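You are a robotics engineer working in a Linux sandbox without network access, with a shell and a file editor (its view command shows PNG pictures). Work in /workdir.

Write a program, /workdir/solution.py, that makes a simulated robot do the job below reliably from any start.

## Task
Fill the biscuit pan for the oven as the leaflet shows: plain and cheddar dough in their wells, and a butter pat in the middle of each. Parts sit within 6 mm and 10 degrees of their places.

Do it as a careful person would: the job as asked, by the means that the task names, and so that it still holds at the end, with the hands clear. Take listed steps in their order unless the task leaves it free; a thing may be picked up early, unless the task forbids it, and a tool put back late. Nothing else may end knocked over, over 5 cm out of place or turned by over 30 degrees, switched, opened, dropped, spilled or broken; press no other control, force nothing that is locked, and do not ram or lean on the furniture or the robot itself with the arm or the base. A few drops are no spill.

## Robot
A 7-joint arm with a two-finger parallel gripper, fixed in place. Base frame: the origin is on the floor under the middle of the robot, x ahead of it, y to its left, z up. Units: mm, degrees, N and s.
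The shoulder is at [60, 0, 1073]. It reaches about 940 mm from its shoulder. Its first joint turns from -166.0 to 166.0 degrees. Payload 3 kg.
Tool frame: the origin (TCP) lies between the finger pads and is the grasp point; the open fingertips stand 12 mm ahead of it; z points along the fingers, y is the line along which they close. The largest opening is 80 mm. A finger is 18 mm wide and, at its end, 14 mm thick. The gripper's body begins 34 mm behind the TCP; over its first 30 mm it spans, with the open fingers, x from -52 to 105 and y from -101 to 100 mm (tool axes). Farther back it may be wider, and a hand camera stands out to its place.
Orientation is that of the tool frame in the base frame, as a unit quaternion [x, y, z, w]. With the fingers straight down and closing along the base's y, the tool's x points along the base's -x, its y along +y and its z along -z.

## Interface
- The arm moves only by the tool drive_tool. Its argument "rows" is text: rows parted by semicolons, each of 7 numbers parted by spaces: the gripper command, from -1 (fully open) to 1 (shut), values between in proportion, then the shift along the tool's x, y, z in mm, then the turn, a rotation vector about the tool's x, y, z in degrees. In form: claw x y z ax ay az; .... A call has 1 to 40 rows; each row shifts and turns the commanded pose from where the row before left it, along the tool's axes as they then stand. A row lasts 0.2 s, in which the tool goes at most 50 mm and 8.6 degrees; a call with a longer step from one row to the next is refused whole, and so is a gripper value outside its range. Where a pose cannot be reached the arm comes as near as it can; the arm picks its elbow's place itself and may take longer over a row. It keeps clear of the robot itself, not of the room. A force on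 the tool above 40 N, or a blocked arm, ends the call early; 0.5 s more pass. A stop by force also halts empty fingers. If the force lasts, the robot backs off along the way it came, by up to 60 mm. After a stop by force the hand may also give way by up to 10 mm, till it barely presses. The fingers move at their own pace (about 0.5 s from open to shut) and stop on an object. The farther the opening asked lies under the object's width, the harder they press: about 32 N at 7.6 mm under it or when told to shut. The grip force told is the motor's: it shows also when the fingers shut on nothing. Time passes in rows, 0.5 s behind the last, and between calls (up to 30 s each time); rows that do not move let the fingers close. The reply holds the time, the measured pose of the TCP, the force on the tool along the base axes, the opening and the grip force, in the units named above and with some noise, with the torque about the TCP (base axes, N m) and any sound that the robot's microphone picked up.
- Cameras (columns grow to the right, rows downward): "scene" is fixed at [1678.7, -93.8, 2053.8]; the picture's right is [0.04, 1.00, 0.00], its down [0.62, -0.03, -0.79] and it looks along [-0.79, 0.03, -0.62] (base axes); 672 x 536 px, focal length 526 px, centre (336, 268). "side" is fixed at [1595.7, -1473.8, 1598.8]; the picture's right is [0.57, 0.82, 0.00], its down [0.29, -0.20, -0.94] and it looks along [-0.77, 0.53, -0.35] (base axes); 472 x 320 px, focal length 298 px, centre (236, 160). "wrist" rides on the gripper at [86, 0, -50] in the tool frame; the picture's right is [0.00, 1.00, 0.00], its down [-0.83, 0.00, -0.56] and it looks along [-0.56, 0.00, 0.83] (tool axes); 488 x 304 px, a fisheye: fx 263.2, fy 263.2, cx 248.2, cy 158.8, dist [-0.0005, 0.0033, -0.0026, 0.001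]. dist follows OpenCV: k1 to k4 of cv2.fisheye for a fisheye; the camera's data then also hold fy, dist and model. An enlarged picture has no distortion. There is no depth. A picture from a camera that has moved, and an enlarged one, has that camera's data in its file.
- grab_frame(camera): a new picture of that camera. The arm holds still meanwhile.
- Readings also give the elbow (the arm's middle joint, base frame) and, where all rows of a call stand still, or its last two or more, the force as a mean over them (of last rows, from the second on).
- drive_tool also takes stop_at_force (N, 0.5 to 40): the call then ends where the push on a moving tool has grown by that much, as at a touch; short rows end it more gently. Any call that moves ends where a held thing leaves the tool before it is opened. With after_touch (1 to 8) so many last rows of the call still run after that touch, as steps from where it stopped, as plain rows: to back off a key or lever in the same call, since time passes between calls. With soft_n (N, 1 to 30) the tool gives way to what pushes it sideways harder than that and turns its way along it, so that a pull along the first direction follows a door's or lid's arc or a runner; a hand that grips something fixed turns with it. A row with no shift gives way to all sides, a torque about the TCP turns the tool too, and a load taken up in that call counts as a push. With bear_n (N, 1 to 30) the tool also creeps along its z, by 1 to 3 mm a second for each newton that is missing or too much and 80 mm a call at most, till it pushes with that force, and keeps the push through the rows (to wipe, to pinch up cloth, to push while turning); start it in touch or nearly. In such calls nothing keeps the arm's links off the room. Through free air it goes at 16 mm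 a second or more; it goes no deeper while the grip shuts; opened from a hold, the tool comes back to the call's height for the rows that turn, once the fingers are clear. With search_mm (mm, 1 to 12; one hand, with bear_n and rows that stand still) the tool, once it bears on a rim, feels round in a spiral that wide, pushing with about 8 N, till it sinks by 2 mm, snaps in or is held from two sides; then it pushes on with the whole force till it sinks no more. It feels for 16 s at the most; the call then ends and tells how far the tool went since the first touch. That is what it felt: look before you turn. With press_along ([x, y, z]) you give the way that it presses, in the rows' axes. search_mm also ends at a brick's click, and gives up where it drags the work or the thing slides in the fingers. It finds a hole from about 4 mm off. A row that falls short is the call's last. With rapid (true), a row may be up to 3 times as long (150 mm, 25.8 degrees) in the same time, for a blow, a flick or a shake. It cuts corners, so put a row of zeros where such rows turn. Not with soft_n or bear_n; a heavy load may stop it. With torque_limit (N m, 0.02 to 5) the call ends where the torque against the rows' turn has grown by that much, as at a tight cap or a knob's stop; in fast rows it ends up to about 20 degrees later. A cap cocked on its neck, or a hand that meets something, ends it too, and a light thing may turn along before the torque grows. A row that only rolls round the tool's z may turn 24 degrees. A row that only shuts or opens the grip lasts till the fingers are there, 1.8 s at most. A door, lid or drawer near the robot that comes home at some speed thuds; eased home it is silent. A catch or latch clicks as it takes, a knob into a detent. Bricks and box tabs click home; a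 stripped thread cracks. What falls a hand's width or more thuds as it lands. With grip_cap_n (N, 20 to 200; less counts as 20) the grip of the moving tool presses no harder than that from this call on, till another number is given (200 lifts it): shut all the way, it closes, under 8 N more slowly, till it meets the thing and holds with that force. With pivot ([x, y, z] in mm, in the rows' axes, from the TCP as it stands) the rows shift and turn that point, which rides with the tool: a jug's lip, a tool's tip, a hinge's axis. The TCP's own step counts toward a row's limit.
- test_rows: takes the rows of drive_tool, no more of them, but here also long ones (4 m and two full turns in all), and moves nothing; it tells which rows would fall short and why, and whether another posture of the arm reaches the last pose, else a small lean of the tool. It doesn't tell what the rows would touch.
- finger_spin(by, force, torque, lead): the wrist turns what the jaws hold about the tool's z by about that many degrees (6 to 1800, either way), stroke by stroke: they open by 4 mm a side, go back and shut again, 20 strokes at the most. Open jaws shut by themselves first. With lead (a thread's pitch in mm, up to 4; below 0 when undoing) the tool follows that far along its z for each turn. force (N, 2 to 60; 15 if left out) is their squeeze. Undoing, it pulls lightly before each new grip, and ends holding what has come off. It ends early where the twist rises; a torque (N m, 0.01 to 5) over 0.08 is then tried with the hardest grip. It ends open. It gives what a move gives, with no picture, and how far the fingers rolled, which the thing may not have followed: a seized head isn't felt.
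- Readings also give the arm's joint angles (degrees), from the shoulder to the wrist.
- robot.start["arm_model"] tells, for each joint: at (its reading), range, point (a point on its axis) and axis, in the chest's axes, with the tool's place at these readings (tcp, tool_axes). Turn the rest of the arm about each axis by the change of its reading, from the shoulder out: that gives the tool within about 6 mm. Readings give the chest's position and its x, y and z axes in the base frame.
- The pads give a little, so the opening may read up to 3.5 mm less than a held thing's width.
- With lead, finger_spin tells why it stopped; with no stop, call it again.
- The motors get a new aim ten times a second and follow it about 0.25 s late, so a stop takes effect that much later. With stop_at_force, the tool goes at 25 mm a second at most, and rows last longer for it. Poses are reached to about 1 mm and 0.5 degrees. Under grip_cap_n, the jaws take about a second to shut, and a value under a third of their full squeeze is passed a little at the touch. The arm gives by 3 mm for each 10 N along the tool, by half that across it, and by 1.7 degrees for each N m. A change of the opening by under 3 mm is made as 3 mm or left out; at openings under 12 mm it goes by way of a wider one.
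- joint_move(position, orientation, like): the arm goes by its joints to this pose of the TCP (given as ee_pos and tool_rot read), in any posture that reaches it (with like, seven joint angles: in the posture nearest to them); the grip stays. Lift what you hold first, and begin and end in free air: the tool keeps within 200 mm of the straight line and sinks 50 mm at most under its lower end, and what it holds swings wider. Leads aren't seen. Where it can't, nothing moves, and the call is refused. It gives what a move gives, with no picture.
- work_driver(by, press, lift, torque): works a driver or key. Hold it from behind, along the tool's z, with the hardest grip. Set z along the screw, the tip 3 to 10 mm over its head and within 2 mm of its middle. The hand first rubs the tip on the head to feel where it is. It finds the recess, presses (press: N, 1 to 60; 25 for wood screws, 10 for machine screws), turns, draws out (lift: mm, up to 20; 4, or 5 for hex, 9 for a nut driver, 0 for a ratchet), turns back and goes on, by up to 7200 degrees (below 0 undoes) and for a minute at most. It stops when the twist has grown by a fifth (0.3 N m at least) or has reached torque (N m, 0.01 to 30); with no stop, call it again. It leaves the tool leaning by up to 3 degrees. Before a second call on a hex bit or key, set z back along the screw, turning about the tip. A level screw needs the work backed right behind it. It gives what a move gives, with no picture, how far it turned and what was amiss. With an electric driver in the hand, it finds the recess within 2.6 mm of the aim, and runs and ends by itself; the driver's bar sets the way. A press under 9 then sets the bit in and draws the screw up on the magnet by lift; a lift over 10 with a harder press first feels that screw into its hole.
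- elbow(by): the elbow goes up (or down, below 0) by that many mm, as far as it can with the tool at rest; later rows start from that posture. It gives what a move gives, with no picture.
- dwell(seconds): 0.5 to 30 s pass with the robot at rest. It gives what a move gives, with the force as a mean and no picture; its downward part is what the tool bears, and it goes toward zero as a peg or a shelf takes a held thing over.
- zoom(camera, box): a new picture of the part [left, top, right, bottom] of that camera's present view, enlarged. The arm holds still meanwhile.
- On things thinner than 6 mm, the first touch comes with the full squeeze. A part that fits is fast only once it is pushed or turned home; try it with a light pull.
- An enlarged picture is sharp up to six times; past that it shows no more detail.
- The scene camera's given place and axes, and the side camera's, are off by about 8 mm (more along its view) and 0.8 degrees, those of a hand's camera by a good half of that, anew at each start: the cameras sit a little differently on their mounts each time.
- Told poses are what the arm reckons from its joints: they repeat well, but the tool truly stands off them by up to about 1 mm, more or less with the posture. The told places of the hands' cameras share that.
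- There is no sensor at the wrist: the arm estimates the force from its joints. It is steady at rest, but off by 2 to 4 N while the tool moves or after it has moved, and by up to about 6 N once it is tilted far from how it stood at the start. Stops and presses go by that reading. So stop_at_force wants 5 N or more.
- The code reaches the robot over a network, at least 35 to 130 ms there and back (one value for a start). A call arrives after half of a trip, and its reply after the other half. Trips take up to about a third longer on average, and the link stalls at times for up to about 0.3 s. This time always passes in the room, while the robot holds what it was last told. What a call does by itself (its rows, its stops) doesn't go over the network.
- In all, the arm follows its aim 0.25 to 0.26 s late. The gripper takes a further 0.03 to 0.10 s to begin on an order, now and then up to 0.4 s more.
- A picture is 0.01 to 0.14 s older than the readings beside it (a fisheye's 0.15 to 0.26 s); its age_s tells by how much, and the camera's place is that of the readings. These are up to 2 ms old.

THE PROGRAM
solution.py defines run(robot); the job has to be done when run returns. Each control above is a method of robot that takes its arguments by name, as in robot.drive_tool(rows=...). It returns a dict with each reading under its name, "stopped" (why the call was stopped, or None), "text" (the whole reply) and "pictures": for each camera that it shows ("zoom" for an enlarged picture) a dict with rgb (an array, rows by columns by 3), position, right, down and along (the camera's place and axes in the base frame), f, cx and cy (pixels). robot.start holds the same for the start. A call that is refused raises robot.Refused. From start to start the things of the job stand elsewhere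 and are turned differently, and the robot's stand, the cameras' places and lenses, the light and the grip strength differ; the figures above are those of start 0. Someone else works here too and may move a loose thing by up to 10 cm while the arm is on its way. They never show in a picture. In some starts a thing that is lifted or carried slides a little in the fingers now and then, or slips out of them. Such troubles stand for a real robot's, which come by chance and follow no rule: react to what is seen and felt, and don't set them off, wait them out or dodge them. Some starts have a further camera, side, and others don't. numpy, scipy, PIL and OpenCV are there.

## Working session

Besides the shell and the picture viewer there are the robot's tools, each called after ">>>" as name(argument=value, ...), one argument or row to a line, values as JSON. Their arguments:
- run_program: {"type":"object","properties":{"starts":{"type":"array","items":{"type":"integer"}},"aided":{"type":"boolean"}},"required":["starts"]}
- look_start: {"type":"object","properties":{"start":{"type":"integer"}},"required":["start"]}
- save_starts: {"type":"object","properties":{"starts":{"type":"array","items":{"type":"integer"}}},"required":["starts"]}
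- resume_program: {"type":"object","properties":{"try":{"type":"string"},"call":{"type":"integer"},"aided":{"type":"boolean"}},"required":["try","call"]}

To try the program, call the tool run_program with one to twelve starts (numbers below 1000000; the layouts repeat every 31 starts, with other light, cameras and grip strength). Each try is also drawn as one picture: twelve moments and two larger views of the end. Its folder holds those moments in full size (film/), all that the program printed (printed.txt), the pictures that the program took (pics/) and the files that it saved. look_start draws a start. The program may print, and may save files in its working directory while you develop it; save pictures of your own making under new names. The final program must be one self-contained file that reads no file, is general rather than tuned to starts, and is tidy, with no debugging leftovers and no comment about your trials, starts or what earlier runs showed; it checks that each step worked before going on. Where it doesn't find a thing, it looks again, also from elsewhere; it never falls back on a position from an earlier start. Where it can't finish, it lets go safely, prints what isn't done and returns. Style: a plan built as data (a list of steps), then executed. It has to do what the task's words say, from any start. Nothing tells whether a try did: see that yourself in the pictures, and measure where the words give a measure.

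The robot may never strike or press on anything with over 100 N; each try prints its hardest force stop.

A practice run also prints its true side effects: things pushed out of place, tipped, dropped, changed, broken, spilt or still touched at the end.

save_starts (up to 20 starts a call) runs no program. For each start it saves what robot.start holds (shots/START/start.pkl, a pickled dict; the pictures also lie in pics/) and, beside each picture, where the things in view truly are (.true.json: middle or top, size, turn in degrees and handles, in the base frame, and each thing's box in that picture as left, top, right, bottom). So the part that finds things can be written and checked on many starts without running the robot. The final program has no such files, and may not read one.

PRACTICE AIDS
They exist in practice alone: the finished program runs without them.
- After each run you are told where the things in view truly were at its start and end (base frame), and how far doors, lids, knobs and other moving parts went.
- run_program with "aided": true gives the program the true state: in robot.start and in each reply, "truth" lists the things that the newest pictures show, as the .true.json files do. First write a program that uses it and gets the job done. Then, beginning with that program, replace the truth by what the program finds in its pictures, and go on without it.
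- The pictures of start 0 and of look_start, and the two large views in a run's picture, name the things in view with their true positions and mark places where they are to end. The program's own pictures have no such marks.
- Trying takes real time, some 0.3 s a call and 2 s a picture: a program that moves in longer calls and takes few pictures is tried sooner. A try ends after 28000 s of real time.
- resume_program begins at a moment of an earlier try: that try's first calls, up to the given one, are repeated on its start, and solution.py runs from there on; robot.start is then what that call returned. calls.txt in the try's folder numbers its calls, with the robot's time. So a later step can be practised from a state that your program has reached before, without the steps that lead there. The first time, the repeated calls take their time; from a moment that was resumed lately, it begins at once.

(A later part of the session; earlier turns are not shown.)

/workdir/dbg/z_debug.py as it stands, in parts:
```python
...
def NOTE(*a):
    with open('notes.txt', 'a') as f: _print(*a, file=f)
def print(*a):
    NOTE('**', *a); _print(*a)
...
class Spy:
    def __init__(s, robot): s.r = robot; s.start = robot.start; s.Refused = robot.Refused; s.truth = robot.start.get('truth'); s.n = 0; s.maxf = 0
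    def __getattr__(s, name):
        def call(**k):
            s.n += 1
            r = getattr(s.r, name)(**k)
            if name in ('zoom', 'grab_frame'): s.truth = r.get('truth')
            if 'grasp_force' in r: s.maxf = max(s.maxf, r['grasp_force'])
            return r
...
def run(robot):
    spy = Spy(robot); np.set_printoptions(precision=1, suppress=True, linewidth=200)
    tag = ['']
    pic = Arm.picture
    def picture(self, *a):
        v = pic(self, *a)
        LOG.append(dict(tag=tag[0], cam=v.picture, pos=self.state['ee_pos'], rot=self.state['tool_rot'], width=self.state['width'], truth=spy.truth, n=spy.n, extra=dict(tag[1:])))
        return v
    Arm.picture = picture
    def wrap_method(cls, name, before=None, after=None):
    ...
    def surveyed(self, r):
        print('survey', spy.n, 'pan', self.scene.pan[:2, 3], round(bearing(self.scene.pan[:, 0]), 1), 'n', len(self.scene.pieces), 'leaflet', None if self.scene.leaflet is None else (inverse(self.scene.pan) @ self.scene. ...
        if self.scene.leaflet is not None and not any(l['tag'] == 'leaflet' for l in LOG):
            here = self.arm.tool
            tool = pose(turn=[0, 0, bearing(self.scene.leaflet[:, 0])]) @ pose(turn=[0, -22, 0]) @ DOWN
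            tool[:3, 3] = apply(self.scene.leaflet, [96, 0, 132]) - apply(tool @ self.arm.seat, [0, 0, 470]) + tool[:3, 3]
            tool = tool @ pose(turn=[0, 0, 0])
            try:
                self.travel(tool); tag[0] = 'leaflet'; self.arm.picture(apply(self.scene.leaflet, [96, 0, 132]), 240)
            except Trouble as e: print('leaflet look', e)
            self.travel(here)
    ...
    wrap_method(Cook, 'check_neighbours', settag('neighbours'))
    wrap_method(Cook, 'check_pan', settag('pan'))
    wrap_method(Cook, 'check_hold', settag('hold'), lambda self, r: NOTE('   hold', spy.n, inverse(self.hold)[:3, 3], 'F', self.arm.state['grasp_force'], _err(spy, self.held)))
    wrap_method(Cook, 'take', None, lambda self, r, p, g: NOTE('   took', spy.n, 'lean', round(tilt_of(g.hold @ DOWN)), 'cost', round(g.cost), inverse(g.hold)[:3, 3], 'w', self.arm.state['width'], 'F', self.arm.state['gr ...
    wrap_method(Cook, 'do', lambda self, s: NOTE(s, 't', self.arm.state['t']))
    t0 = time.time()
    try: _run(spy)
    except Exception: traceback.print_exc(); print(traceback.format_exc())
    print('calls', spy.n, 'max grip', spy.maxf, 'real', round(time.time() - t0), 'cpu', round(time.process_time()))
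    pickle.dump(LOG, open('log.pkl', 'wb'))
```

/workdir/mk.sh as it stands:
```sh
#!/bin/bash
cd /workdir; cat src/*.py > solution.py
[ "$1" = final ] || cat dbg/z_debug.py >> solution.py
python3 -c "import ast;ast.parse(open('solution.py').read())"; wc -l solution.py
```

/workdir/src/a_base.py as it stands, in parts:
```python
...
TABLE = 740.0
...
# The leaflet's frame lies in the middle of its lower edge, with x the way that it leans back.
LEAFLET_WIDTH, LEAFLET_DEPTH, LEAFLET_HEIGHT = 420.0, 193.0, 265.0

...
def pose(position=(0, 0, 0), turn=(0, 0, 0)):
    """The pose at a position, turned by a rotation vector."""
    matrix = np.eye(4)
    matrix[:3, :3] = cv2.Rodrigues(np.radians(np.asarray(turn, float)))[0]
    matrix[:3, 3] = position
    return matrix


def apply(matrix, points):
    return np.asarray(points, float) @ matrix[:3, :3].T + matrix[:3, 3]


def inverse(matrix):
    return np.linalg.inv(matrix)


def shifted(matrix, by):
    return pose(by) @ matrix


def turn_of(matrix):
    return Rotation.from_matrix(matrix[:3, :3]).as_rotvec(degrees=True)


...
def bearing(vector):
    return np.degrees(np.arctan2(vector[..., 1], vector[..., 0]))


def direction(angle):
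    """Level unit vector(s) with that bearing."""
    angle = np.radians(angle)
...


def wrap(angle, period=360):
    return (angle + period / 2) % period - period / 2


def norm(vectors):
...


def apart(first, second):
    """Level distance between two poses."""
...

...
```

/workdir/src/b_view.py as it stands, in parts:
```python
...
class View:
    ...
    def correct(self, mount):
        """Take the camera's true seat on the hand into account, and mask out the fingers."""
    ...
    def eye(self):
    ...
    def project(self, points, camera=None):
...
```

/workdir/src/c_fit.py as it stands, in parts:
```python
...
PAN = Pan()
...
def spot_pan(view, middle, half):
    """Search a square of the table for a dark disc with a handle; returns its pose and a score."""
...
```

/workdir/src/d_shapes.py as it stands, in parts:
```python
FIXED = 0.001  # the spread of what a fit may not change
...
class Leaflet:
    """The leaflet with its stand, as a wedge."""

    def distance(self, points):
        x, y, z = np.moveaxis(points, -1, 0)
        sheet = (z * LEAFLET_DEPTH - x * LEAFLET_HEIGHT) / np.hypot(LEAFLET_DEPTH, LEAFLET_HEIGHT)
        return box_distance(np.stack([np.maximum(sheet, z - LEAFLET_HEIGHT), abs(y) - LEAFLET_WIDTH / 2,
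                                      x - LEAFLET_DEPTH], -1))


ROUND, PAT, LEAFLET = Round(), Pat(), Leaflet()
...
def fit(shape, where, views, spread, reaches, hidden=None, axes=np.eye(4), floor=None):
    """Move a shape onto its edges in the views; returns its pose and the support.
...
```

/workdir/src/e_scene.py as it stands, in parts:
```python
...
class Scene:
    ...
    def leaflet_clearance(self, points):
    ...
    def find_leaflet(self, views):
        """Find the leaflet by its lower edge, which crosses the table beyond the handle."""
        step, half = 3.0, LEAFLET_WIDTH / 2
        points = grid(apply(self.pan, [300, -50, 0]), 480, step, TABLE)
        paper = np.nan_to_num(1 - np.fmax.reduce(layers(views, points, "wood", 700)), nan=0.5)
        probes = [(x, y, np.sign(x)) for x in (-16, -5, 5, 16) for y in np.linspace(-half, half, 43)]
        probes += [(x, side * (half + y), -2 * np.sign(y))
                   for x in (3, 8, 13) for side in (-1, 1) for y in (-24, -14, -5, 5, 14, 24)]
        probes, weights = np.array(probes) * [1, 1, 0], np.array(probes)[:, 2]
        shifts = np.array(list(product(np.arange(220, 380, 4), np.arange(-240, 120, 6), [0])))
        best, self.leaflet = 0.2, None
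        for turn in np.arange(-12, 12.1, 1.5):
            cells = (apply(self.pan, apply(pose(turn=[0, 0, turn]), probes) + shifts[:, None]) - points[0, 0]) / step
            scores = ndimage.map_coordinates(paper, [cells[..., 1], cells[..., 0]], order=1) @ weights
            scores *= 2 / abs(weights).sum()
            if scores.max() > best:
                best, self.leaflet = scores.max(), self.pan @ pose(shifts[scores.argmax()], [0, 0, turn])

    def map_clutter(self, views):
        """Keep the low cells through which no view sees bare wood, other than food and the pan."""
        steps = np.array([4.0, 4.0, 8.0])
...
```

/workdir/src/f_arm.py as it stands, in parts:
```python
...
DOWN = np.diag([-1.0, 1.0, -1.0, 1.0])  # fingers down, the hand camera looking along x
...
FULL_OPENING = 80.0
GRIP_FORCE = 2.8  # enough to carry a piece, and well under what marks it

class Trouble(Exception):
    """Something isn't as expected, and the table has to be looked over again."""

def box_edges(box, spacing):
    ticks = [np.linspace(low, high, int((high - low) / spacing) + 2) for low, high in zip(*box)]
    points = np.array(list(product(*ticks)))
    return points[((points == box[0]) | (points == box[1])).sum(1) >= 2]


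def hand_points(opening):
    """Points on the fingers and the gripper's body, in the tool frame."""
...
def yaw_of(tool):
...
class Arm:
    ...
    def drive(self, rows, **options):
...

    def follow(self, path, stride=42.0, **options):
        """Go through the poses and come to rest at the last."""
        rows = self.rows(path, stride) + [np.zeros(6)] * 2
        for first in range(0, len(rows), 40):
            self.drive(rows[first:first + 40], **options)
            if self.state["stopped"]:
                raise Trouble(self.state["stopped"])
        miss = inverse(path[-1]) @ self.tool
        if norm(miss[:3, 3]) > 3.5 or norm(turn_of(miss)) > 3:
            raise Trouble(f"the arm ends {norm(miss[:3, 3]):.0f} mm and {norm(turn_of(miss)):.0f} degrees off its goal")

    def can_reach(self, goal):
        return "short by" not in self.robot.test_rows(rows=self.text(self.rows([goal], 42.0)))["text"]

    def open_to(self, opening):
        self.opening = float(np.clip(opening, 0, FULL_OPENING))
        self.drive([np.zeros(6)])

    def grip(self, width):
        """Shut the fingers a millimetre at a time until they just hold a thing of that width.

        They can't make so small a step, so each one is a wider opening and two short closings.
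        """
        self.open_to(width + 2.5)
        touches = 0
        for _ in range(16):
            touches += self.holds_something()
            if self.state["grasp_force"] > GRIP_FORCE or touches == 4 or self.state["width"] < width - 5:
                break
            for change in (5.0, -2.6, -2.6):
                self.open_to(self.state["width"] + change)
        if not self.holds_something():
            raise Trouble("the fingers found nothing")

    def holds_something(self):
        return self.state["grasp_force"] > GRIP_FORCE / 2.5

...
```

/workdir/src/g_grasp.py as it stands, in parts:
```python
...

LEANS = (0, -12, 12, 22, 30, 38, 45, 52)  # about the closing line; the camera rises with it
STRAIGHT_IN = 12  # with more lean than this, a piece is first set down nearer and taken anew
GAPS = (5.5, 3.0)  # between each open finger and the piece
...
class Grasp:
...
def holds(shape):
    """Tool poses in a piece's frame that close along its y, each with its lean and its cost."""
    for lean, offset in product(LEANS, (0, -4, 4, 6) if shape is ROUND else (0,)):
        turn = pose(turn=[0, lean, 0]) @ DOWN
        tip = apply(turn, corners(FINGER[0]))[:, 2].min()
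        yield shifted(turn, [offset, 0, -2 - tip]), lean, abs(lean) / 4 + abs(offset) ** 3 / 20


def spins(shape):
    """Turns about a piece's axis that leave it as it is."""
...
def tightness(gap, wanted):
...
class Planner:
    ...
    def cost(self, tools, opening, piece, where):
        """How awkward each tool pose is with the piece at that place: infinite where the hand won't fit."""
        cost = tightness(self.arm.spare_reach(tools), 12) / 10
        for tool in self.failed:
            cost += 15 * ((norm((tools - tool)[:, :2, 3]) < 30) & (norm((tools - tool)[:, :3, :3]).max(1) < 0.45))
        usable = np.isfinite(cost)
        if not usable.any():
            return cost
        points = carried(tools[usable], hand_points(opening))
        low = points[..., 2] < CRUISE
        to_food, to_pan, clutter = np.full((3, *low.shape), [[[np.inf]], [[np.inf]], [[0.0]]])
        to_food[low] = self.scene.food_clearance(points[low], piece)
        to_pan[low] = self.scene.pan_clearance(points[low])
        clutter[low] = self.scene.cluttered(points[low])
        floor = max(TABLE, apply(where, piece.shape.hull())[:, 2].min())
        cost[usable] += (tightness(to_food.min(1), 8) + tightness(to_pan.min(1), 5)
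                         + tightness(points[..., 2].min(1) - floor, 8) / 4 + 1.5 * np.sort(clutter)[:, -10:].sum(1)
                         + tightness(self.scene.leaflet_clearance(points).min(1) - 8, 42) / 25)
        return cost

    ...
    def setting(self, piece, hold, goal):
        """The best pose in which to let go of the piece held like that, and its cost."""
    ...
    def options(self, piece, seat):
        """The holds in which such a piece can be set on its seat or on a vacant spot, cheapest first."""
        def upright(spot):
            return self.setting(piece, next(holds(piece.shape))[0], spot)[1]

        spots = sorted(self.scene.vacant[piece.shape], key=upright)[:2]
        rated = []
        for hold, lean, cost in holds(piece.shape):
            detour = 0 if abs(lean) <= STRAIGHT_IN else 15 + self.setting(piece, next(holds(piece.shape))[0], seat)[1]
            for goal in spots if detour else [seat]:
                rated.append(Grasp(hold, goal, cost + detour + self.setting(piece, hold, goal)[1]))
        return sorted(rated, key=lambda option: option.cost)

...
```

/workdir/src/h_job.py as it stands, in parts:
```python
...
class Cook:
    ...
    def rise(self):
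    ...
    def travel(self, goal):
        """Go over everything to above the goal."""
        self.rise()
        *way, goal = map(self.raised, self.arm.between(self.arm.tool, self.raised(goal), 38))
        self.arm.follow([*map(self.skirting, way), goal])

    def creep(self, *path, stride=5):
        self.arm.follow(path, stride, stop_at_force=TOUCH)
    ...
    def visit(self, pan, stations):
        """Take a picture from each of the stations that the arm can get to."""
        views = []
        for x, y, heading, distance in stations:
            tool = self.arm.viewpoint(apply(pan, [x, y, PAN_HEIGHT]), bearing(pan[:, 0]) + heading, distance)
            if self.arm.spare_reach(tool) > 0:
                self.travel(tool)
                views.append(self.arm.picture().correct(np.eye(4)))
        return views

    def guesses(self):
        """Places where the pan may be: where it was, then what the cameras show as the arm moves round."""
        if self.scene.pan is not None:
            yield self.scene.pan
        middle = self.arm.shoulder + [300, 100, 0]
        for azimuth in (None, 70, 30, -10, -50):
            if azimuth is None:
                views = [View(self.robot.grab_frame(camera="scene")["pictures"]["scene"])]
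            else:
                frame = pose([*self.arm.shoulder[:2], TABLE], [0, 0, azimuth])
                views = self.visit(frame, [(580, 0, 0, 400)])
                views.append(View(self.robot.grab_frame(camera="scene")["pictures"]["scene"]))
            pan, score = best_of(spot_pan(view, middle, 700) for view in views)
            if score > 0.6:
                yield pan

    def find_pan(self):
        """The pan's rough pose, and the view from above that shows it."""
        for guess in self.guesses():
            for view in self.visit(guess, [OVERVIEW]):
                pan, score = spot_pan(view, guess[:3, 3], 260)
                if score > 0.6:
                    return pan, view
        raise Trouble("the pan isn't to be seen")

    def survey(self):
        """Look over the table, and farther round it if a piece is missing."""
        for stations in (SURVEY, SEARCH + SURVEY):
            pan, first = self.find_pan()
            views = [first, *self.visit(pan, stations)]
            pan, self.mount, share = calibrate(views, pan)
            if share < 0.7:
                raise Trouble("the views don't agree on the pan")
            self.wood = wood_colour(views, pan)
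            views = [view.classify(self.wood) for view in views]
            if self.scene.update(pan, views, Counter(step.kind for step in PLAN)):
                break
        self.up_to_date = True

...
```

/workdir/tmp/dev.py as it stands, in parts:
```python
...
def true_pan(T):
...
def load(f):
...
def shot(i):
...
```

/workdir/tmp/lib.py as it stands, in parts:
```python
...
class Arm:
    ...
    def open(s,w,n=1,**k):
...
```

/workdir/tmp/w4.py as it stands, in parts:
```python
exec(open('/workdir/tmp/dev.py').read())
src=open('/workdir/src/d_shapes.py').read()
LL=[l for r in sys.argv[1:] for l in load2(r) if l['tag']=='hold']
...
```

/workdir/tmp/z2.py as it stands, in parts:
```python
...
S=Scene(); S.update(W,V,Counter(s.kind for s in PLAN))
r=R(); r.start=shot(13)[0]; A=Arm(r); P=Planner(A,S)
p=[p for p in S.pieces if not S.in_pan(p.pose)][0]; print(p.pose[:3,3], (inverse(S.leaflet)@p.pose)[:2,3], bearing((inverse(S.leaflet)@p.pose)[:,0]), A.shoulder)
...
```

```bash
cd /workdir && cat > tmp/ed.py <<'E'
def sub(f,a,b):
    f='/workdir/'+f; s=open(f).read(); assert s.count(a)==1,(f,a,s.count(a)); open(f,'w').write(s.replace(a,b))
def block(f,start,end,new):
    f='/workdir/'+f; s=open(f).read(); i=s.index(start); j=s.index(end,i); open(f,'w').write(s[:i]+new+s[j:])
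E
python3 - <<'E'
exec(open('/workdir/tmp/ed.py').read())
sub('src/a_base.py','= 420.0, 193.0, 265.0','= 429.0, 190.0, 265.0')
sub('src/d_shapes.py','''    """The leaflet with its stand, as a wedge."""
''','''    """The leaflet with its stand, as a wedge; its outline is a step from paper to wood."""

    def edges(self, eye):
        side, slope = np.array([0, LEAFLET_WIDTH / 2, 0]), np.array([LEAFLET_DEPTH, 0, LEAFLET_HEIGHT]) / 3
        path = np.array([side + slope, side, -side, slope - side])
        ways = np.diff(path, axis=0)
        points = path[:-1, None] + np.linspace(0.04, 0.96, 32)[:, None] * ways[:, None]
        return points.reshape(-1, 3), np.repeat(ways / norm(ways)[:, None], 32, 0)

    def contrast(self, step):
        return -step[..., 2]
''')
sub('src/e_scene.py','''                best, self.leaflet = scores.max(), self.pan @ pose(shifts[scores.argmax()], [0, 0, turn])
''','''                best, self.leaflet = scores.max(), self.pan @ pose(shifts[scores.argmax()], [0, 0, turn])
        if self.leaflet is not None:
            self.leaflet = fit(LEAFLET, self.leaflet, views, [10, 10, FIXED, FIXED, FIXED, 3], (12, 8, 5, 3, 2))[0]
''')
sub('src/g_grasp.py','.min(1) - 8, 42)','.min(1) - 3, 42)')
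sub('src/g_grasp.py','LEANS = (0, -12, 12, 22,','LEANS = (0, -12, 12, -20, 22,')
sub('src/g_grasp.py','a piece is first set down','a round is first set down')
sub('src/g_grasp.py','if shape is ROUND else (0,)):','if shape is ROUND else (0, -5, 5)):')
sub('src/g_grasp.py','''            detour = 0 if abs(lean) <= STRAIGHT_IN else 15 + self.setting(piece, next(holds(piece.shape))[0], seat)[1]
            for goal in spots if detour else [seat]:
                rated.append(Grasp(hold, goal, cost + detour + self.setting(piece, hold, goal)[1]))
''','''            if abs(lean) <= STRAIGHT_IN or piece.shape is PAT:
                rated.append(Grasp(hold, seat, cost + self.setting(piece, hold, seat)[1]))
            if abs(lean) > STRAIGHT_IN:
                rated += [Grasp(hold, spot, cost + detour + self.setting(piece, hold, spot)[1]) for spot in spots]
''')
sub('src/g_grasp.py','''        rated = []
''','''        detour, rated = 15 + upright(seat), []
''')
# arm
sub('src/f_arm.py','''def box_edges(''','''class Short(Trouble):
    """The arm didn't get to its goal."""


def box_edges(''')
sub('src/f_arm.py','GRIP_FORCE = 2.8  # enough to carry a piece, and well under what marks it','GRIP_FORCE = 3.3  # enough to carry a piece, and well under what marks it\nCLEAR = TABLE + LEAFLET_HEIGHT + 90  # for the TCP, where the arm changes its posture')
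block('src/f_arm.py','    def follow(','    def can_reach','''    def follow(self, path, stride=42.0, **options):
        """Go through the poses and come to rest at the last."""
        rows = self.rows(path, stride) + [np.zeros(6)] * 2
        for first in range(0, len(rows), 40):
            self.drive(rows[first:first + 40], **options)
            stop = self.state["stopped"]
            if stop and "left the tool" in stop and self.holds_something():  # it has only shifted
                nearest = np.argmin([norm(goal - self.tool).sum() for goal in path])
                return self.follow(path[nearest:], stride, **options)
            if stop:
                raise Trouble(stop)
        miss = inverse(path[-1]) @ self.tool
        if norm(miss[:3, 3]) > 3.5 or norm(turn_of(miss)) > 3:
            raise Short(f"the arm ends {norm(miss[:3, 3]):.0f} mm and {norm(turn_of(miss)):.0f} degrees off its goal")

    def twist(self):
        """How far the upper arm is turned out of the posture with the elbow up."""
        return abs(self.state["joint angles"][2])

    def raise_elbow(self):
        if self.twist() > 20:
            self.state = self.robot.elbow(by=200)

    def untwist(self):
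        """Go high up and change to the posture with the elbow up."""
        azimuth = bearing(self.tool[:3, 3] - self.shoulder)
        tool = pose([*(self.shoulder + 600 * direction(azimuth))[:2], CLEAR], [0, 0, azimuth]) @ DOWN
        with suppress(Short):
            self.follow([shifted(self.tool, [0, 0, CLEAR - self.tool[2, 3]]), tool])
        self.state = self.robot.joint_move(position=tool[:3, 3].tolist(),
                                           orientation=Rotation.from_matrix(tool[:3, :3]).as_quat().tolist(),
                                           like=[azimuth, 15, 0, 95, 0, 70, 0])

''')
block('src/f_arm.py','    def grip(','        if not self.holds_something','''    def grip(self, width):
        """Shut the fingers about a millimetre at a time until they just hold a thing of that width.

        They can't make so small a step, so each one is a wider opening and two closings of 3 mm.
        The force grows with the step, which is lengthened where the grip stays light.
        """
        self.open_to(width + 2.5)
        touches = 0
        for _ in range(16):
            touches += self.holds_something()
            if self.state["grasp_force"] > GRIP_FORCE or touches == 8 or self.state["width"] < width - 5:
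                break
            for change in (5.0 - 0.15 * max(touches - 1, 0), -2.6, -2.6):
                self.open_to(self.state["width"] + change)
''')
sub('src/f_arm.py','> GRIP_FORCE / 2.5','> GRIP_FORCE / 3.5')
sub('src/h_job.py','''        self.rise()
        *way, goal''','''        self.rise()
        self.arm.raise_elbow()
        if self.arm.twist() > 70 and not self.held:
            self.arm.untwist()
        *way, goal''')
sub('src/h_job.py','''                self.travel(tool)
                views''','''                with suppress(Short):
                    self.travel(tool)
                views''')
block('src/h_job.py','    def guesses(','    def survey(','''    def guesses(self):
        """Places where the pan may be: where it was, then what the cameras show as the arm moves round."""
        if self.scene.pan is not None:
            yield self.scene.pan
        for stations in [[], *([(580, 0, azimuth, 400)] for azimuth in (0,))]:
            pass

    def find_pan(self):
        pass

''') if 0 else None
sub('src/h_job.py','''            if score > 0.6:
                yield pan''','''            if score > 0.4:
                yield pan''')
sub('src/h_job.py','''                pan, score = spot_pan(view, guess[:3, 3], 260)
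                if score > 0.6:
''','''                pan = spot_pan(view, guess[:3, 3], 260)[0]
                pan, share = fit(PAN, pan, [view], [10, 10, 10, FIXED, FIXED, 5], (14, 8, 4, 2))
                if share > 0.6:
''')
E
grep -n "return pan, view" src/h_job.py; cat > tmp/z4.py <<'E'
exec(open('/workdir/tmp/y1.py').read().split('def one')[0])
for f in sorted(glob.glob('/workdir/runs/02[2-4]*/log.pkl')):
    out=[]
    L=load(f); P=true_pan(shot(int(f.split('start')[1].split('/')[0])%31)[1])
    for l in L:
        if l['tag']=='survey' and norm(l['view'].project(apply(P,[30,0,17]))-[248,158])<50 and abs(norm(l['view'].eye-P[:3,3])-330)<45 and abs(wrap(yaw_of(l['view'].tool)-bearing(P[:,0])))<10:
            v=l['view'].correct(np.eye(4)); w,s=spot_pan(v,P[:3,3],260); w2,sh=fit(PAN,w,[v],[10,10,10,FIXED,FIXED,5],(14,8,4,2))
            out.append(f"{s:.2f}/{sh:.2f}/{apart(w2,P):.0f}/{wrap(bearing(w2[:,0])-bearing(P[:,0])):.0f}")
    print(f[14:26],*out[:3],*out[3:][-1:])
E
python3 tmp/z4.py; python3 tmp/z2.py | cut -c1-140 | head -12
```

```text
107:                    return pan, view
022_start1/l 0.97/1.00/4/0 0.97/0.95/4/0
023_start10/ 0.88/1.00/6/-0 0.96/0.97/6/-0 0.96/0.96/6/-0 0.96/0.94/7/-0
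023_start13/ 0.97/1.00/7/-0 0.97/1.00/7/-0 0.97/0.95/7/-0 0.95/0.94/7/-0
023_start2/l 0.91/1.00/10/0 0.97/0.99/10/0 0.97/0.97/10/0 0.97/0.99/10/0
024_start124 0.97/1.00/4/-0 0.97/1.00/3/-0 0.97/0.97/3/-0 0.96/0.94/3/-0
024_start126 0.96/1.00/4/-1 0.97/1.00/3/-0 0.97/0.95/4/-0 0.97/0.93/3/-0
024_start127 0.97/1.00/6/0 0.97/0.96/6/0 0.97/0.96/6/0
024_start128 0.97/1.00/7/-1 0.95/1.00/7/-0 0.97/0.96/7/-0 0.97/0.96/7/-0
024_start129 0.70/1.00/4/-0 0.97/0.92/3/-0
024_start130 0.76/1.00/5/-0 0.97/0.97/5/-0 0.97/0.97/5/-0 0.97/0.95/5/-0
024_start134 0.96/0.94/5/0 0.97/0.92/5/0
024_start135 0.49/1.00/5/-1 0.73/1.00/5/-1 0.35/1.00/5/-1 0.40/1.00/4/-1
024_start137 0.97/1.00/3/0 0.97/0.92/3/0 0.97/0.91/3/0 0.97/0.92/3/0
024_start151 0.97/1.00/8/0 0.97/0.99/8/0
[619.57 282.13 746.5 ] [ 10.26 242.14] -22.56653397386775 [  60.1   -0.1 1073.2]
Grasp(hold=array([[-0.  , -1.  , -0.  ,  0.  ],
       [-0.62,  0.  , -0.79,  5.  ],
       [ 0.79,  0.  , -0.62, 12.72],
       [ 0.  ,  0.  ,  0.  ,  1.  ]]), goal=array([[  0.71,  -0.71,   0.  , 581.76],
       [  0.71,   0.71,   0.  , -95.51],
       [  0.  ,   0.  ,   1.  , 779.5 ],
       [  0.  ,   0.  ,   0.  ,   1.  ]]), cost=np.float64(91.68282180583148), opening=35.0)
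0 reach [24. 24. 12.  5.] leaf [ -6. -30. -35. -30.] cost [inf inf inf inf] phi [ -6.  84. 174. -96.]
0 reach [24. 24. 12.  5.] leaf [ -2. -34. -37. -25.] cost [inf inf inf inf] phi [ -6.  84. 174. -97.]
0 reach [24. 24. 12.  6.] leaf [-10. -25. -33. -34.] cost [inf inf inf inf] phi [ -6.  83. 174. -96.]
-12 reach [12. 25. 11. -3.] leaf [ -2. -36. -41. -23.] cost [inf inf inf inf] phi [ -6.  84. 174. -96.]
```

```bash
cd /workdir && python3 - <<'E'
exec(open('/workdir/tmp/ed.py').read())
sub('src/h_job.py','''                pan, share = fit(PAN, pan, [view], [10, 10, 10, FIXED, FIXED, 5], (14, 8, 4, 2))
                if share > 0.6:
''','''                if fit(PAN, pan, [view], [10, 10, 10, FIXED, FIXED, 5], (14, 8, 4, 2))[1] > 0.7:
''')
E
cat >> tmp/z2.py <<'E'
hold=list(holds(PAT))[10][0]; t=(p.pose@spins(PAT)@hold)[0]; hp=hand_points(35); c=S.leaflet_clearance(apply(t,hp)); k=np.argsort(c)[:4]; print(hp[k],c[k],apply(inverse(S.leaflet)@t,hp[k]))
E
python3 tmp/z2.py | cut -c1-105 | tail -n +9 | awk 'NR%3==2 || NR>27'
```

```text
0 reach [24. 24. 12.  5.] leaf [ -2. -34. -37. -25.] cost [inf inf inf inf] phi [ -6.  84. 174. -97.]
-12 reach [12. 25. 11. -3.] leaf [  0. -40. -43. -18.] cost [inf inf inf inf] phi [ -6.  84. 174. -97.]
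12 reach [36. 27. 12.  6.] leaf [-10. -27. -29. -35.] cost [inf inf inf inf] phi [ -6.  84. 174. -97.]
-20 reach [ 4. 27. 11. -7.] leaf [  1. -44. -46. -13.] cost [inf inf inf inf] phi [ -6.  84. 174. -97.]
22 reach [51. 32.  2.  7.] leaf [-15. -21. -13. -38.] cost [inf inf inf inf] phi [ -6.  84. 174. -97.]
30 reach [51. 38. -6.  8.] leaf [-20. -16.  -5. -39.] cost [inf inf inf inf] phi [ -6.  84. 174. -97.]
38 reach [ 31.  44. -13.   9.] leaf [-30. -11.  -5. -42.] cost [inf inf inf inf] phi [ -6.  84. 174. -97.
45 reach [  4.  50. -17.  10.] leaf [-46.  -7.  -5. -44.] cost [inf inf inf inf] phi [ -6.  84. 174. -97.
52 reach [-22.  56. -29.  11.] leaf [-58.  -3.  -4. -48.] cost [inf inf inf inf] phi [ -6.  84. 174. -97.
[[ -9.3  -27.17  12.  ]
 [ -9.3  -32.    12.  ]
 [ -9.3  -22.33  12.  ]
 [ -3.1  -32.    12.  ]] [0.58 2.08 4.   5.22] [[  7.08 214.04  10.86]
 [  5.22 209.58  10.86]
 [  8.93 218.5   10.86]
 [ -0.16 211.81   8.74]]
```

```bash
cd /workdir && python3 - <<'E'
exec(open('/workdir/tmp/ed.py').read())
sub('src/g_grasp.py','''                         + tightness(self.scene.leaflet_clearance(points).min(1) - 3, 42) / 25)
''','''                         + tightness(to_leaflet, 8) + tightness(to_leaflet, 44) / 25)
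''')
sub('src/g_grasp.py','''        floor = max(''','''        to_leaflet = self.scene.leaflet_clearance(points).min(1) - 1
        floor = max(''')
sub('dbg/z_debug.py','''    spy = Spy(robot);''','''    if 'arm_model' not in robot.start: robot.start['arm_model'] = {'point': [None, [60, 0, 0]]}
    if 'wrist' not in robot.start.get('pictures', {}): robot.start['pictures'] = robot.grab_frame(camera='wrist')['pictures']
    spy = Spy(robot);''')
sub('dbg/z_debug.py','''            if 'grasp_force' in r:''','''            if name in ('elbow', 'joint_move') or r.get('stopped'): NOTE('      ', s.n, name, r.get('stopped'), s.j[:3], '->', r['joint angles'][:3])
            if 'joint angles' in r: s.j = r['joint angles']; s.tw = max(s.tw, abs(s.j[2]))
            if 'grasp_force' in r:''')
sub('dbg/z_debug.py','s.maxf = 0\n','s.maxf = 0; s.tw = 0; s.j = robot.start["joint angles"]\n')
sub('dbg/z_debug.py',"'max grip', spy.maxf,","'max grip', spy.maxf, 'twist', spy.tw,")
sub('dbg/z_debug.py',"        print('survey', spy.n,","        NOTE('** survey', spy.n,")
E
python3 tmp/z2.py | head -9; ./mk.sh; grep -B2 -A1 "butter for well 6 t" runs/024_start137/notes.txt | head -5 | cut -c1-100
```

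```text
[619.57 282.13 746.5 ] [ 10.26 242.14] -22.56653397386775 [  60.1   -0.1 1073.2]
Grasp(hold=array([[-0.  , -1.  , -0.  ,  0.  ],
       [-0.62,  0.  , -0.79,  5.  ],
       [ 0.79,  0.  , -0.62, 12.72],
       [ 0.  ,  0.  ,  0.  ,  1.  ]]), goal=array([[  0.71,  -0.71,   0.  , 581.76],
       [  0.71,   0.71,   0.  , -95.51],
       [  0.  ,   0.  ,   1.  , 779.5 ],
       [  0.  ,   0.  ,   0.  ,   1.  ]]), cost=np.float64(100.96378446312511), opening=35.0)
0 reach [24. 24. 12.  5.] leaf [ -6. -30. -35. -30.] cost [inf inf inf inf] phi [ -6.  84. 174. -96.]
1444 solution.py
   hold 570 [0.5 0.2 9.8] F 2.6 err [-0.7  0.2  1.7] tilt 4/4 yaw 0.2
   inspect 574 True [ 533.6 -141.4  779.5] err [-0.4 -0.4  0.5] tilt 0/0 yaw -0.5
butter for well 6 t 697.1
** butter for well 6: no piece can be taken
--
```

```bash
cd /workdir && ls && wc -l src/*.py && cat mk.sh && cat src/h_job.py
```

```text
dbg
mk.sh
pics
runs
shots
solution.py
src
start0
tmp
   87 src/a_base.py
  134 src/b_view.py
  164 src/c_fit.py
  139 src/d_shapes.py
  265 src/e_scene.py
  187 src/f_arm.py
  100 src/g_grasp.py
  291 src/h_job.py
 1367 total
#!/bin/bash
cd /workdir; cat src/*.py > solution.py
[ "$1" = final ] || cat dbg/z_debug.py >> solution.py
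python3 -c "import ast;ast.parse(open('solution.py').read())"; wc -l solution.py
# ---------------------------------------------------------------- the job

# As on the leaflet: plain in the middle and every other well, cheddar between, then a pat on each.
PLAN = [*(Step("plain", well) for well in (0, 2, 4, 6)),
        *(Step("cheddar", well) for well in (1, 3, 5)),
        *(Step("butter", well) for well in range(7))]
# Where the hand camera looks, in the pan's frame: (x, y, heading, distance).
OVERVIEW = (30, 0, 0, 330)
SURVEY = [(0, 0, -90, 200), (-120, -190, -90, 280), (20, -170, -90, 320), (160, -200, -90, 280),
          (170, -190, 0, 300), (-70, -190, 0, 300), (0, 0, 0, 210), (200, 180, 0, 300),
          (210, 180, 90, 280), (50, 170, 90, 280), (0, 0, 90, 200)]
SEARCH = [(-120, 120, 90, 320), (-220, -60, 90, 320), (-250, -120, -90, 320), (-150, -330, -90, 320),
          (80, -340, -90, 320), (250, -300, -40, 320), (260, 0, 0, 300), (320, 260, 30, 320), (120, 300, 70, 300)]
ATTEMPTS, SETBACKS = 6, 12  # at most, for one step and for the whole job
TOUCH = 8.0  # N, at which a slow move near the food ends


class Cook:
    def __init__(self, robot):
        self.robot, self.arm, self.scene = robot, Arm(robot), Scene()
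        self.planner = Planner(self.arm, self.scene)
        self.mount = self.wood = None  # what the survey learns of the hand camera: its seat and its colours
        self.up_to_date, self.setbacks = False, 0
        self.held = self.hold = self.origin = None  # the piece in hand, the tool's pose on it, where it lay

    # ---- moving about

    def outline(self):
        """Points on the hand and on what it holds, in the tool frame."""
        points = hand_points(self.arm.opening)
        return np.vstack([points, apply(inverse(self.hold), self.held.shape.hull())]) if self.held else points

    def raised(self, tool):
        """The pose, lifted so that the hand and its load pass over everything on the table."""
        return shifted(tool, [0, 0, max(0.0, CRUISE - apply(tool, self.outline())[:, 2].min())])

    def skirting(self, tool):
        """The pose, moved aside so that the hand keeps away from the leaflet."""
        points = self.outline()

        def room(tool):
            return self.scene.leaflet_clearance(apply(tool, points)).min()

        for _ in range(12):
            if room(tool) < 30:
                tool = max((shifted(tool, 6 * way) for way in direction(np.arange(0, 360, 30.0))), key=room)
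        return tool

    def rise(self):
        above = self.raised(self.arm.tool)
        if above[2, 3] > self.arm.tool[2, 3] + 3:
            self.arm.follow([above], stride=12)

    def travel(self, goal):
        """Go over everything to above the goal."""
        self.rise()
        self.arm.raise_elbow()
        if self.arm.twist() > 70 and not self.held:
            self.arm.untwist()
        *way, goal = map(self.raised, self.arm.between(self.arm.tool, self.raised(goal), 38))
        self.arm.follow([*map(self.skirting, way), goal])

    def creep(self, *path, stride=5):
        self.arm.follow(path, stride, stop_at_force=TOUCH)

    # ---- looking

    def look(self, piece=None):
        """A view from the hand camera, enlarged on a piece if one is given."""
        view = self.arm.picture(piece.middle, piece.shape.width / 2 + 22) if piece else self.arm.picture()
        return view.correct(self.mount).classify(self.wood)

    def visit(self, pan, stations):
        """Take a picture from each of the stations that the arm can get to."""
        views = []
        for x, y, heading, distance in stations:
            tool = self.arm.viewpoint(apply(pan, [x, y, PAN_HEIGHT]), bearing(pan[:, 0]) + heading, distance)
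            if self.arm.spare_reach(tool) > 0:
                with suppress(Short):
                    self.travel(tool)
                views.append(self.arm.picture().correct(np.eye(4)))
        return views

    def guesses(self):
        """Places where the pan may be: where it was, then what the cameras show as the arm moves round."""
        if self.scene.pan is not None:
            yield self.scene.pan
        middle = self.arm.shoulder + [300, 100, 0]
        for azimuth in (None, 70, 30, -10, -50):
            if azimuth is None:
                views = [View(self.robot.grab_frame(camera="scene")["pictures"]["scene"])]
            else:
                frame = pose([*self.arm.shoulder[:2], TABLE], [0, 0, azimuth])
                views = self.visit(frame, [(580, 0, 0, 400)])
                views.append(View(self.robot.grab_frame(camera="scene")["pictures"]["scene"]))
            pan, score = best_of(spot_pan(view, middle, 700) for view in views)
            if score > 0.4:
                yield pan

    def find_pan(self):
        """The pan's rough pose, and the view from above that shows it."""
        for guess in self.guesses():
            for view in self.visit(guess, [OVERVIEW]):
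                pan = spot_pan(view, guess[:3, 3], 260)[0]
                if fit(PAN, pan, [view], [10, 10, 10, FIXED, FIXED, 5], (14, 8, 4, 2))[1] > 0.7:
                    return pan, view
        raise Trouble("the pan isn't to be seen")

    def survey(self):
        """Look over the table, and farther round it if a piece is missing."""
        for stations in (SURVEY, SEARCH + SURVEY):
            pan, first = self.find_pan()
            views = [first, *self.visit(pan, stations)]
            pan, self.mount, share = calibrate(views, pan)
            if share < 0.7:
                raise Trouble("the views don't agree on the pan")
            self.wood = wood_colour(views, pan)
            views = [view.classify(self.wood) for view in views]
            if self.scene.update(pan, views, Counter(step.kind for step in PLAN)):
                break
        self.up_to_date = True

    def inspect(self, piece):
        """Measure a piece from close by; tells whether it lay just as was thought."""
        before = piece.pose
        if not self.scene.confirm(piece, [self.look(piece)], 0.6, 0.12):
            raise Trouble("the piece isn't where it was")
        change = inverse(before) @ piece.pose
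        return norm(change[:3, 3]) < 2.5 and norm(turn_of(change)) < 6

    def check_neighbours(self, piece, grasp):
        """Measure the pieces next to this one, and see that no other has come where the fingers will go."""
        view = self.look()
        for other in self.scene.pieces:
            if other is not piece and apart(other.pose, piece.pose) < piece.shape.width + other.shape.width:
                self.scene.confirm(other, [view], 0.7, 0.3)
        fingers = apply(piece.pose @ grasp.hold, hand_points(grasp.opening))
        return not self.scene.strangers(view, fingers[fingers[:, 2] < piece.hull()[:, 2].max()]) > 0.2

    def check_hold(self):
        """See how the piece sits between the fingers now."""
        piece, tool = self.held, self.arm.tool
        piece.pose = tool @ inverse(self.hold)
        view = self.look(piece)
        view.open[:] = 1  # its edges next to the pads are wanted too
        where, share = best_of(fit(piece.shape, piece.pose, [view], [3, 0.3, 3, 1, 6, 1], reaches, axes=tool)
                               for reaches in ((3, 2, 1.5), (6, 4, 2.5, 1.5), (12, 8, 5, 3, 2, 1.5)))
        if share < 0.85 and not self.arm.holds_something():
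            raise Trouble("the piece has slipped out")
        change = inverse(piece.pose) @ where
        if share > 0.7 and (norm(change[:3, 3]) > 1.8 or norm(turn_of(change)) > 4):
            piece.pose, self.hold = where, inverse(where) @ tool

    def check_pan(self):
        view = self.look()
        view.blank(view.open, self.held.hull(), 4.0)
        where, share = fit(PAN, self.scene.pan, [view], [3, 3, FIXED, FIXED, FIXED, 2], (6, 3, 2),
                           self.scene.hiding(None))
        if share < 0.5 or apart(where, self.scene.pan) > 3.5:
            raise Trouble("the pan isn't where it was")

    # ---- handling

    def choose(self, step):
        """The piece to use for a step, with its grasp: a stray one in the pan first, else the easiest."""
        seated = [self.scene.occupant(SHAPES[other.kind], other.well) for other in PLAN if self.scene.is_done(other)]
        free = [piece for piece in self.scene.pieces if piece.kind == step.kind and piece not in seated]
        strays = [piece for piece in free if self.scene.in_pan(piece.pose)]
        for pieces in (strays, free):
            grasps = [(self.planner.grasp(piece, self.scene.seat(step)), piece) for piece in pieces]
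            grasps = [(grasp, piece) for grasp, piece in grasps if grasp]
            if grasps:
                return min(grasps, key=lambda pair: pair[0].cost)[1]
        return None

    def approach(self, piece, seat, wary):
        """Bring the open fingers just over the piece, looking until the grasp fits it; returns the grasp."""
        def plan():
            grasp = self.planner.grasp(piece, seat)
            if grasp is None:
                raise Trouble("there is no way to take the piece")
            self.travel(piece.pose @ grasp.hold)
            self.arm.open_to(grasp.opening)
            return grasp

        grasp = plan()
        for _ in range(4):
            steady = self.inspect(piece)
            if not self.check_neighbours(piece, grasp) and wary:
                raise Trouble("something has come close to the piece")
            grasp = plan()
            if steady:
                self.creep(piece.pose @ pose([0, 0, piece.shape.height / 2 + 9]) @ grasp.hold)
                if self.inspect(piece):
                    return grasp
                grasp = plan()
        raise Trouble("the looks at the piece don't agree")

    def take(self, piece, grasp):
        tool = piece.pose @ grasp.hold
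        if not self.arm.can_reach(tool):
            raise Trouble("the piece is out of reach")
        self.creep(piece.pose @ pose([0, 0, piece.shape.height / 2 + 6]) @ grasp.hold, tool, stride=3)
        self.held, self.hold, self.origin = piece, grasp.hold, piece.pose
        self.arm.grip(piece.shape.width)
        self.rise()
        if tilt_of(self.origin) < 1 and not self.scene.in_pan(self.origin):
            self.scene.vacant[piece.shape].append(self.origin)

    def set_down(self, goal):
        """Carry the piece in hand to its goal, let go of it there and see how it lies."""
        def place():
            where, cost = self.planner.setting(piece, self.hold, goal)
            if not np.isfinite(cost):
                raise Trouble("there is no room to set the piece down")
            return where

        piece = self.held
        self.travel(place() @ self.hold)
        self.check_hold()
        if self.scene.in_pan(goal):
            self.check_pan()
        where = place()
        self.travel(where @ self.hold)
        over = shifted(where, [0, 0, piece.shape.height / 2])
        self.creep(over @ self.hold)
        self.check_hold()
        self.creep(over @ self.hold, where @ self.hold, stride=3)
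        self.release(shifted(where, [0, 0, -RELEASE_HEIGHT]))
        self.inspect(piece)

    def release(self, where):
        self.arm.open_to(self.arm.state["width"] + 2 * RELEASE_GAP)
        self.held.pose, self.held.views, self.held = where, [], None
        self.rise()

    def let_go(self):
        """Put back whatever is still in the hand."""
        if self.held:
            with suppress(Trouble, self.robot.Refused):
                if self.arm.holds_something():
                    back = shifted(self.origin, [0, 0, RELEASE_HEIGHT]) @ self.hold
                    self.travel(back)
                    self.creep(back, stride=3)
            with suppress(Trouble, self.robot.Refused):
                self.release(self.origin)

    def do(self, step):
        """Carry out one step; after any surprise, look over the table and try again."""
        wary = True
        for _ in range(min(ATTEMPTS, SETBACKS - self.setbacks)):
            try:
                fresh = not self.up_to_date
                if fresh:
                    self.survey()
                if self.scene.is_done(step) or step.kind == "butter" and not self.scene.occupant(ROUND, step.well):
                    return
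                piece = self.choose(step)
                if piece is None and fresh:
                    return
                if piece is None:
                    raise Trouble("no piece can be taken")
                grasp = self.approach(piece, self.scene.seat(step), wary)
                self.take(piece, grasp)
                self.set_down(grasp.goal)
            except (Trouble, self.robot.Refused) as trouble:
                print(f"{step}: {trouble}")
                self.planner.failed.append(self.arm.tool)
                self.let_go()
                self.up_to_date = wary = False
                self.setbacks += 1

    def remaining(self):
        """Look over the table afresh and list the steps that aren't done."""
        for _ in range(2):
            with suppress(Trouble, self.robot.Refused):
                self.survey()
                break
        return [step for step in PLAN if self.scene.pan is None or not self.scene.is_done(step)]


def run(robot):
    cook, steps = Cook(robot), PLAN
    for _ in range(2):
        for step in steps:
            cook.do(step)
        steps = cook.remaining()
        if not steps:
            print("The pan is filled.")
            return
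    print("Not done:", "; ".join(map(str, steps)))
```

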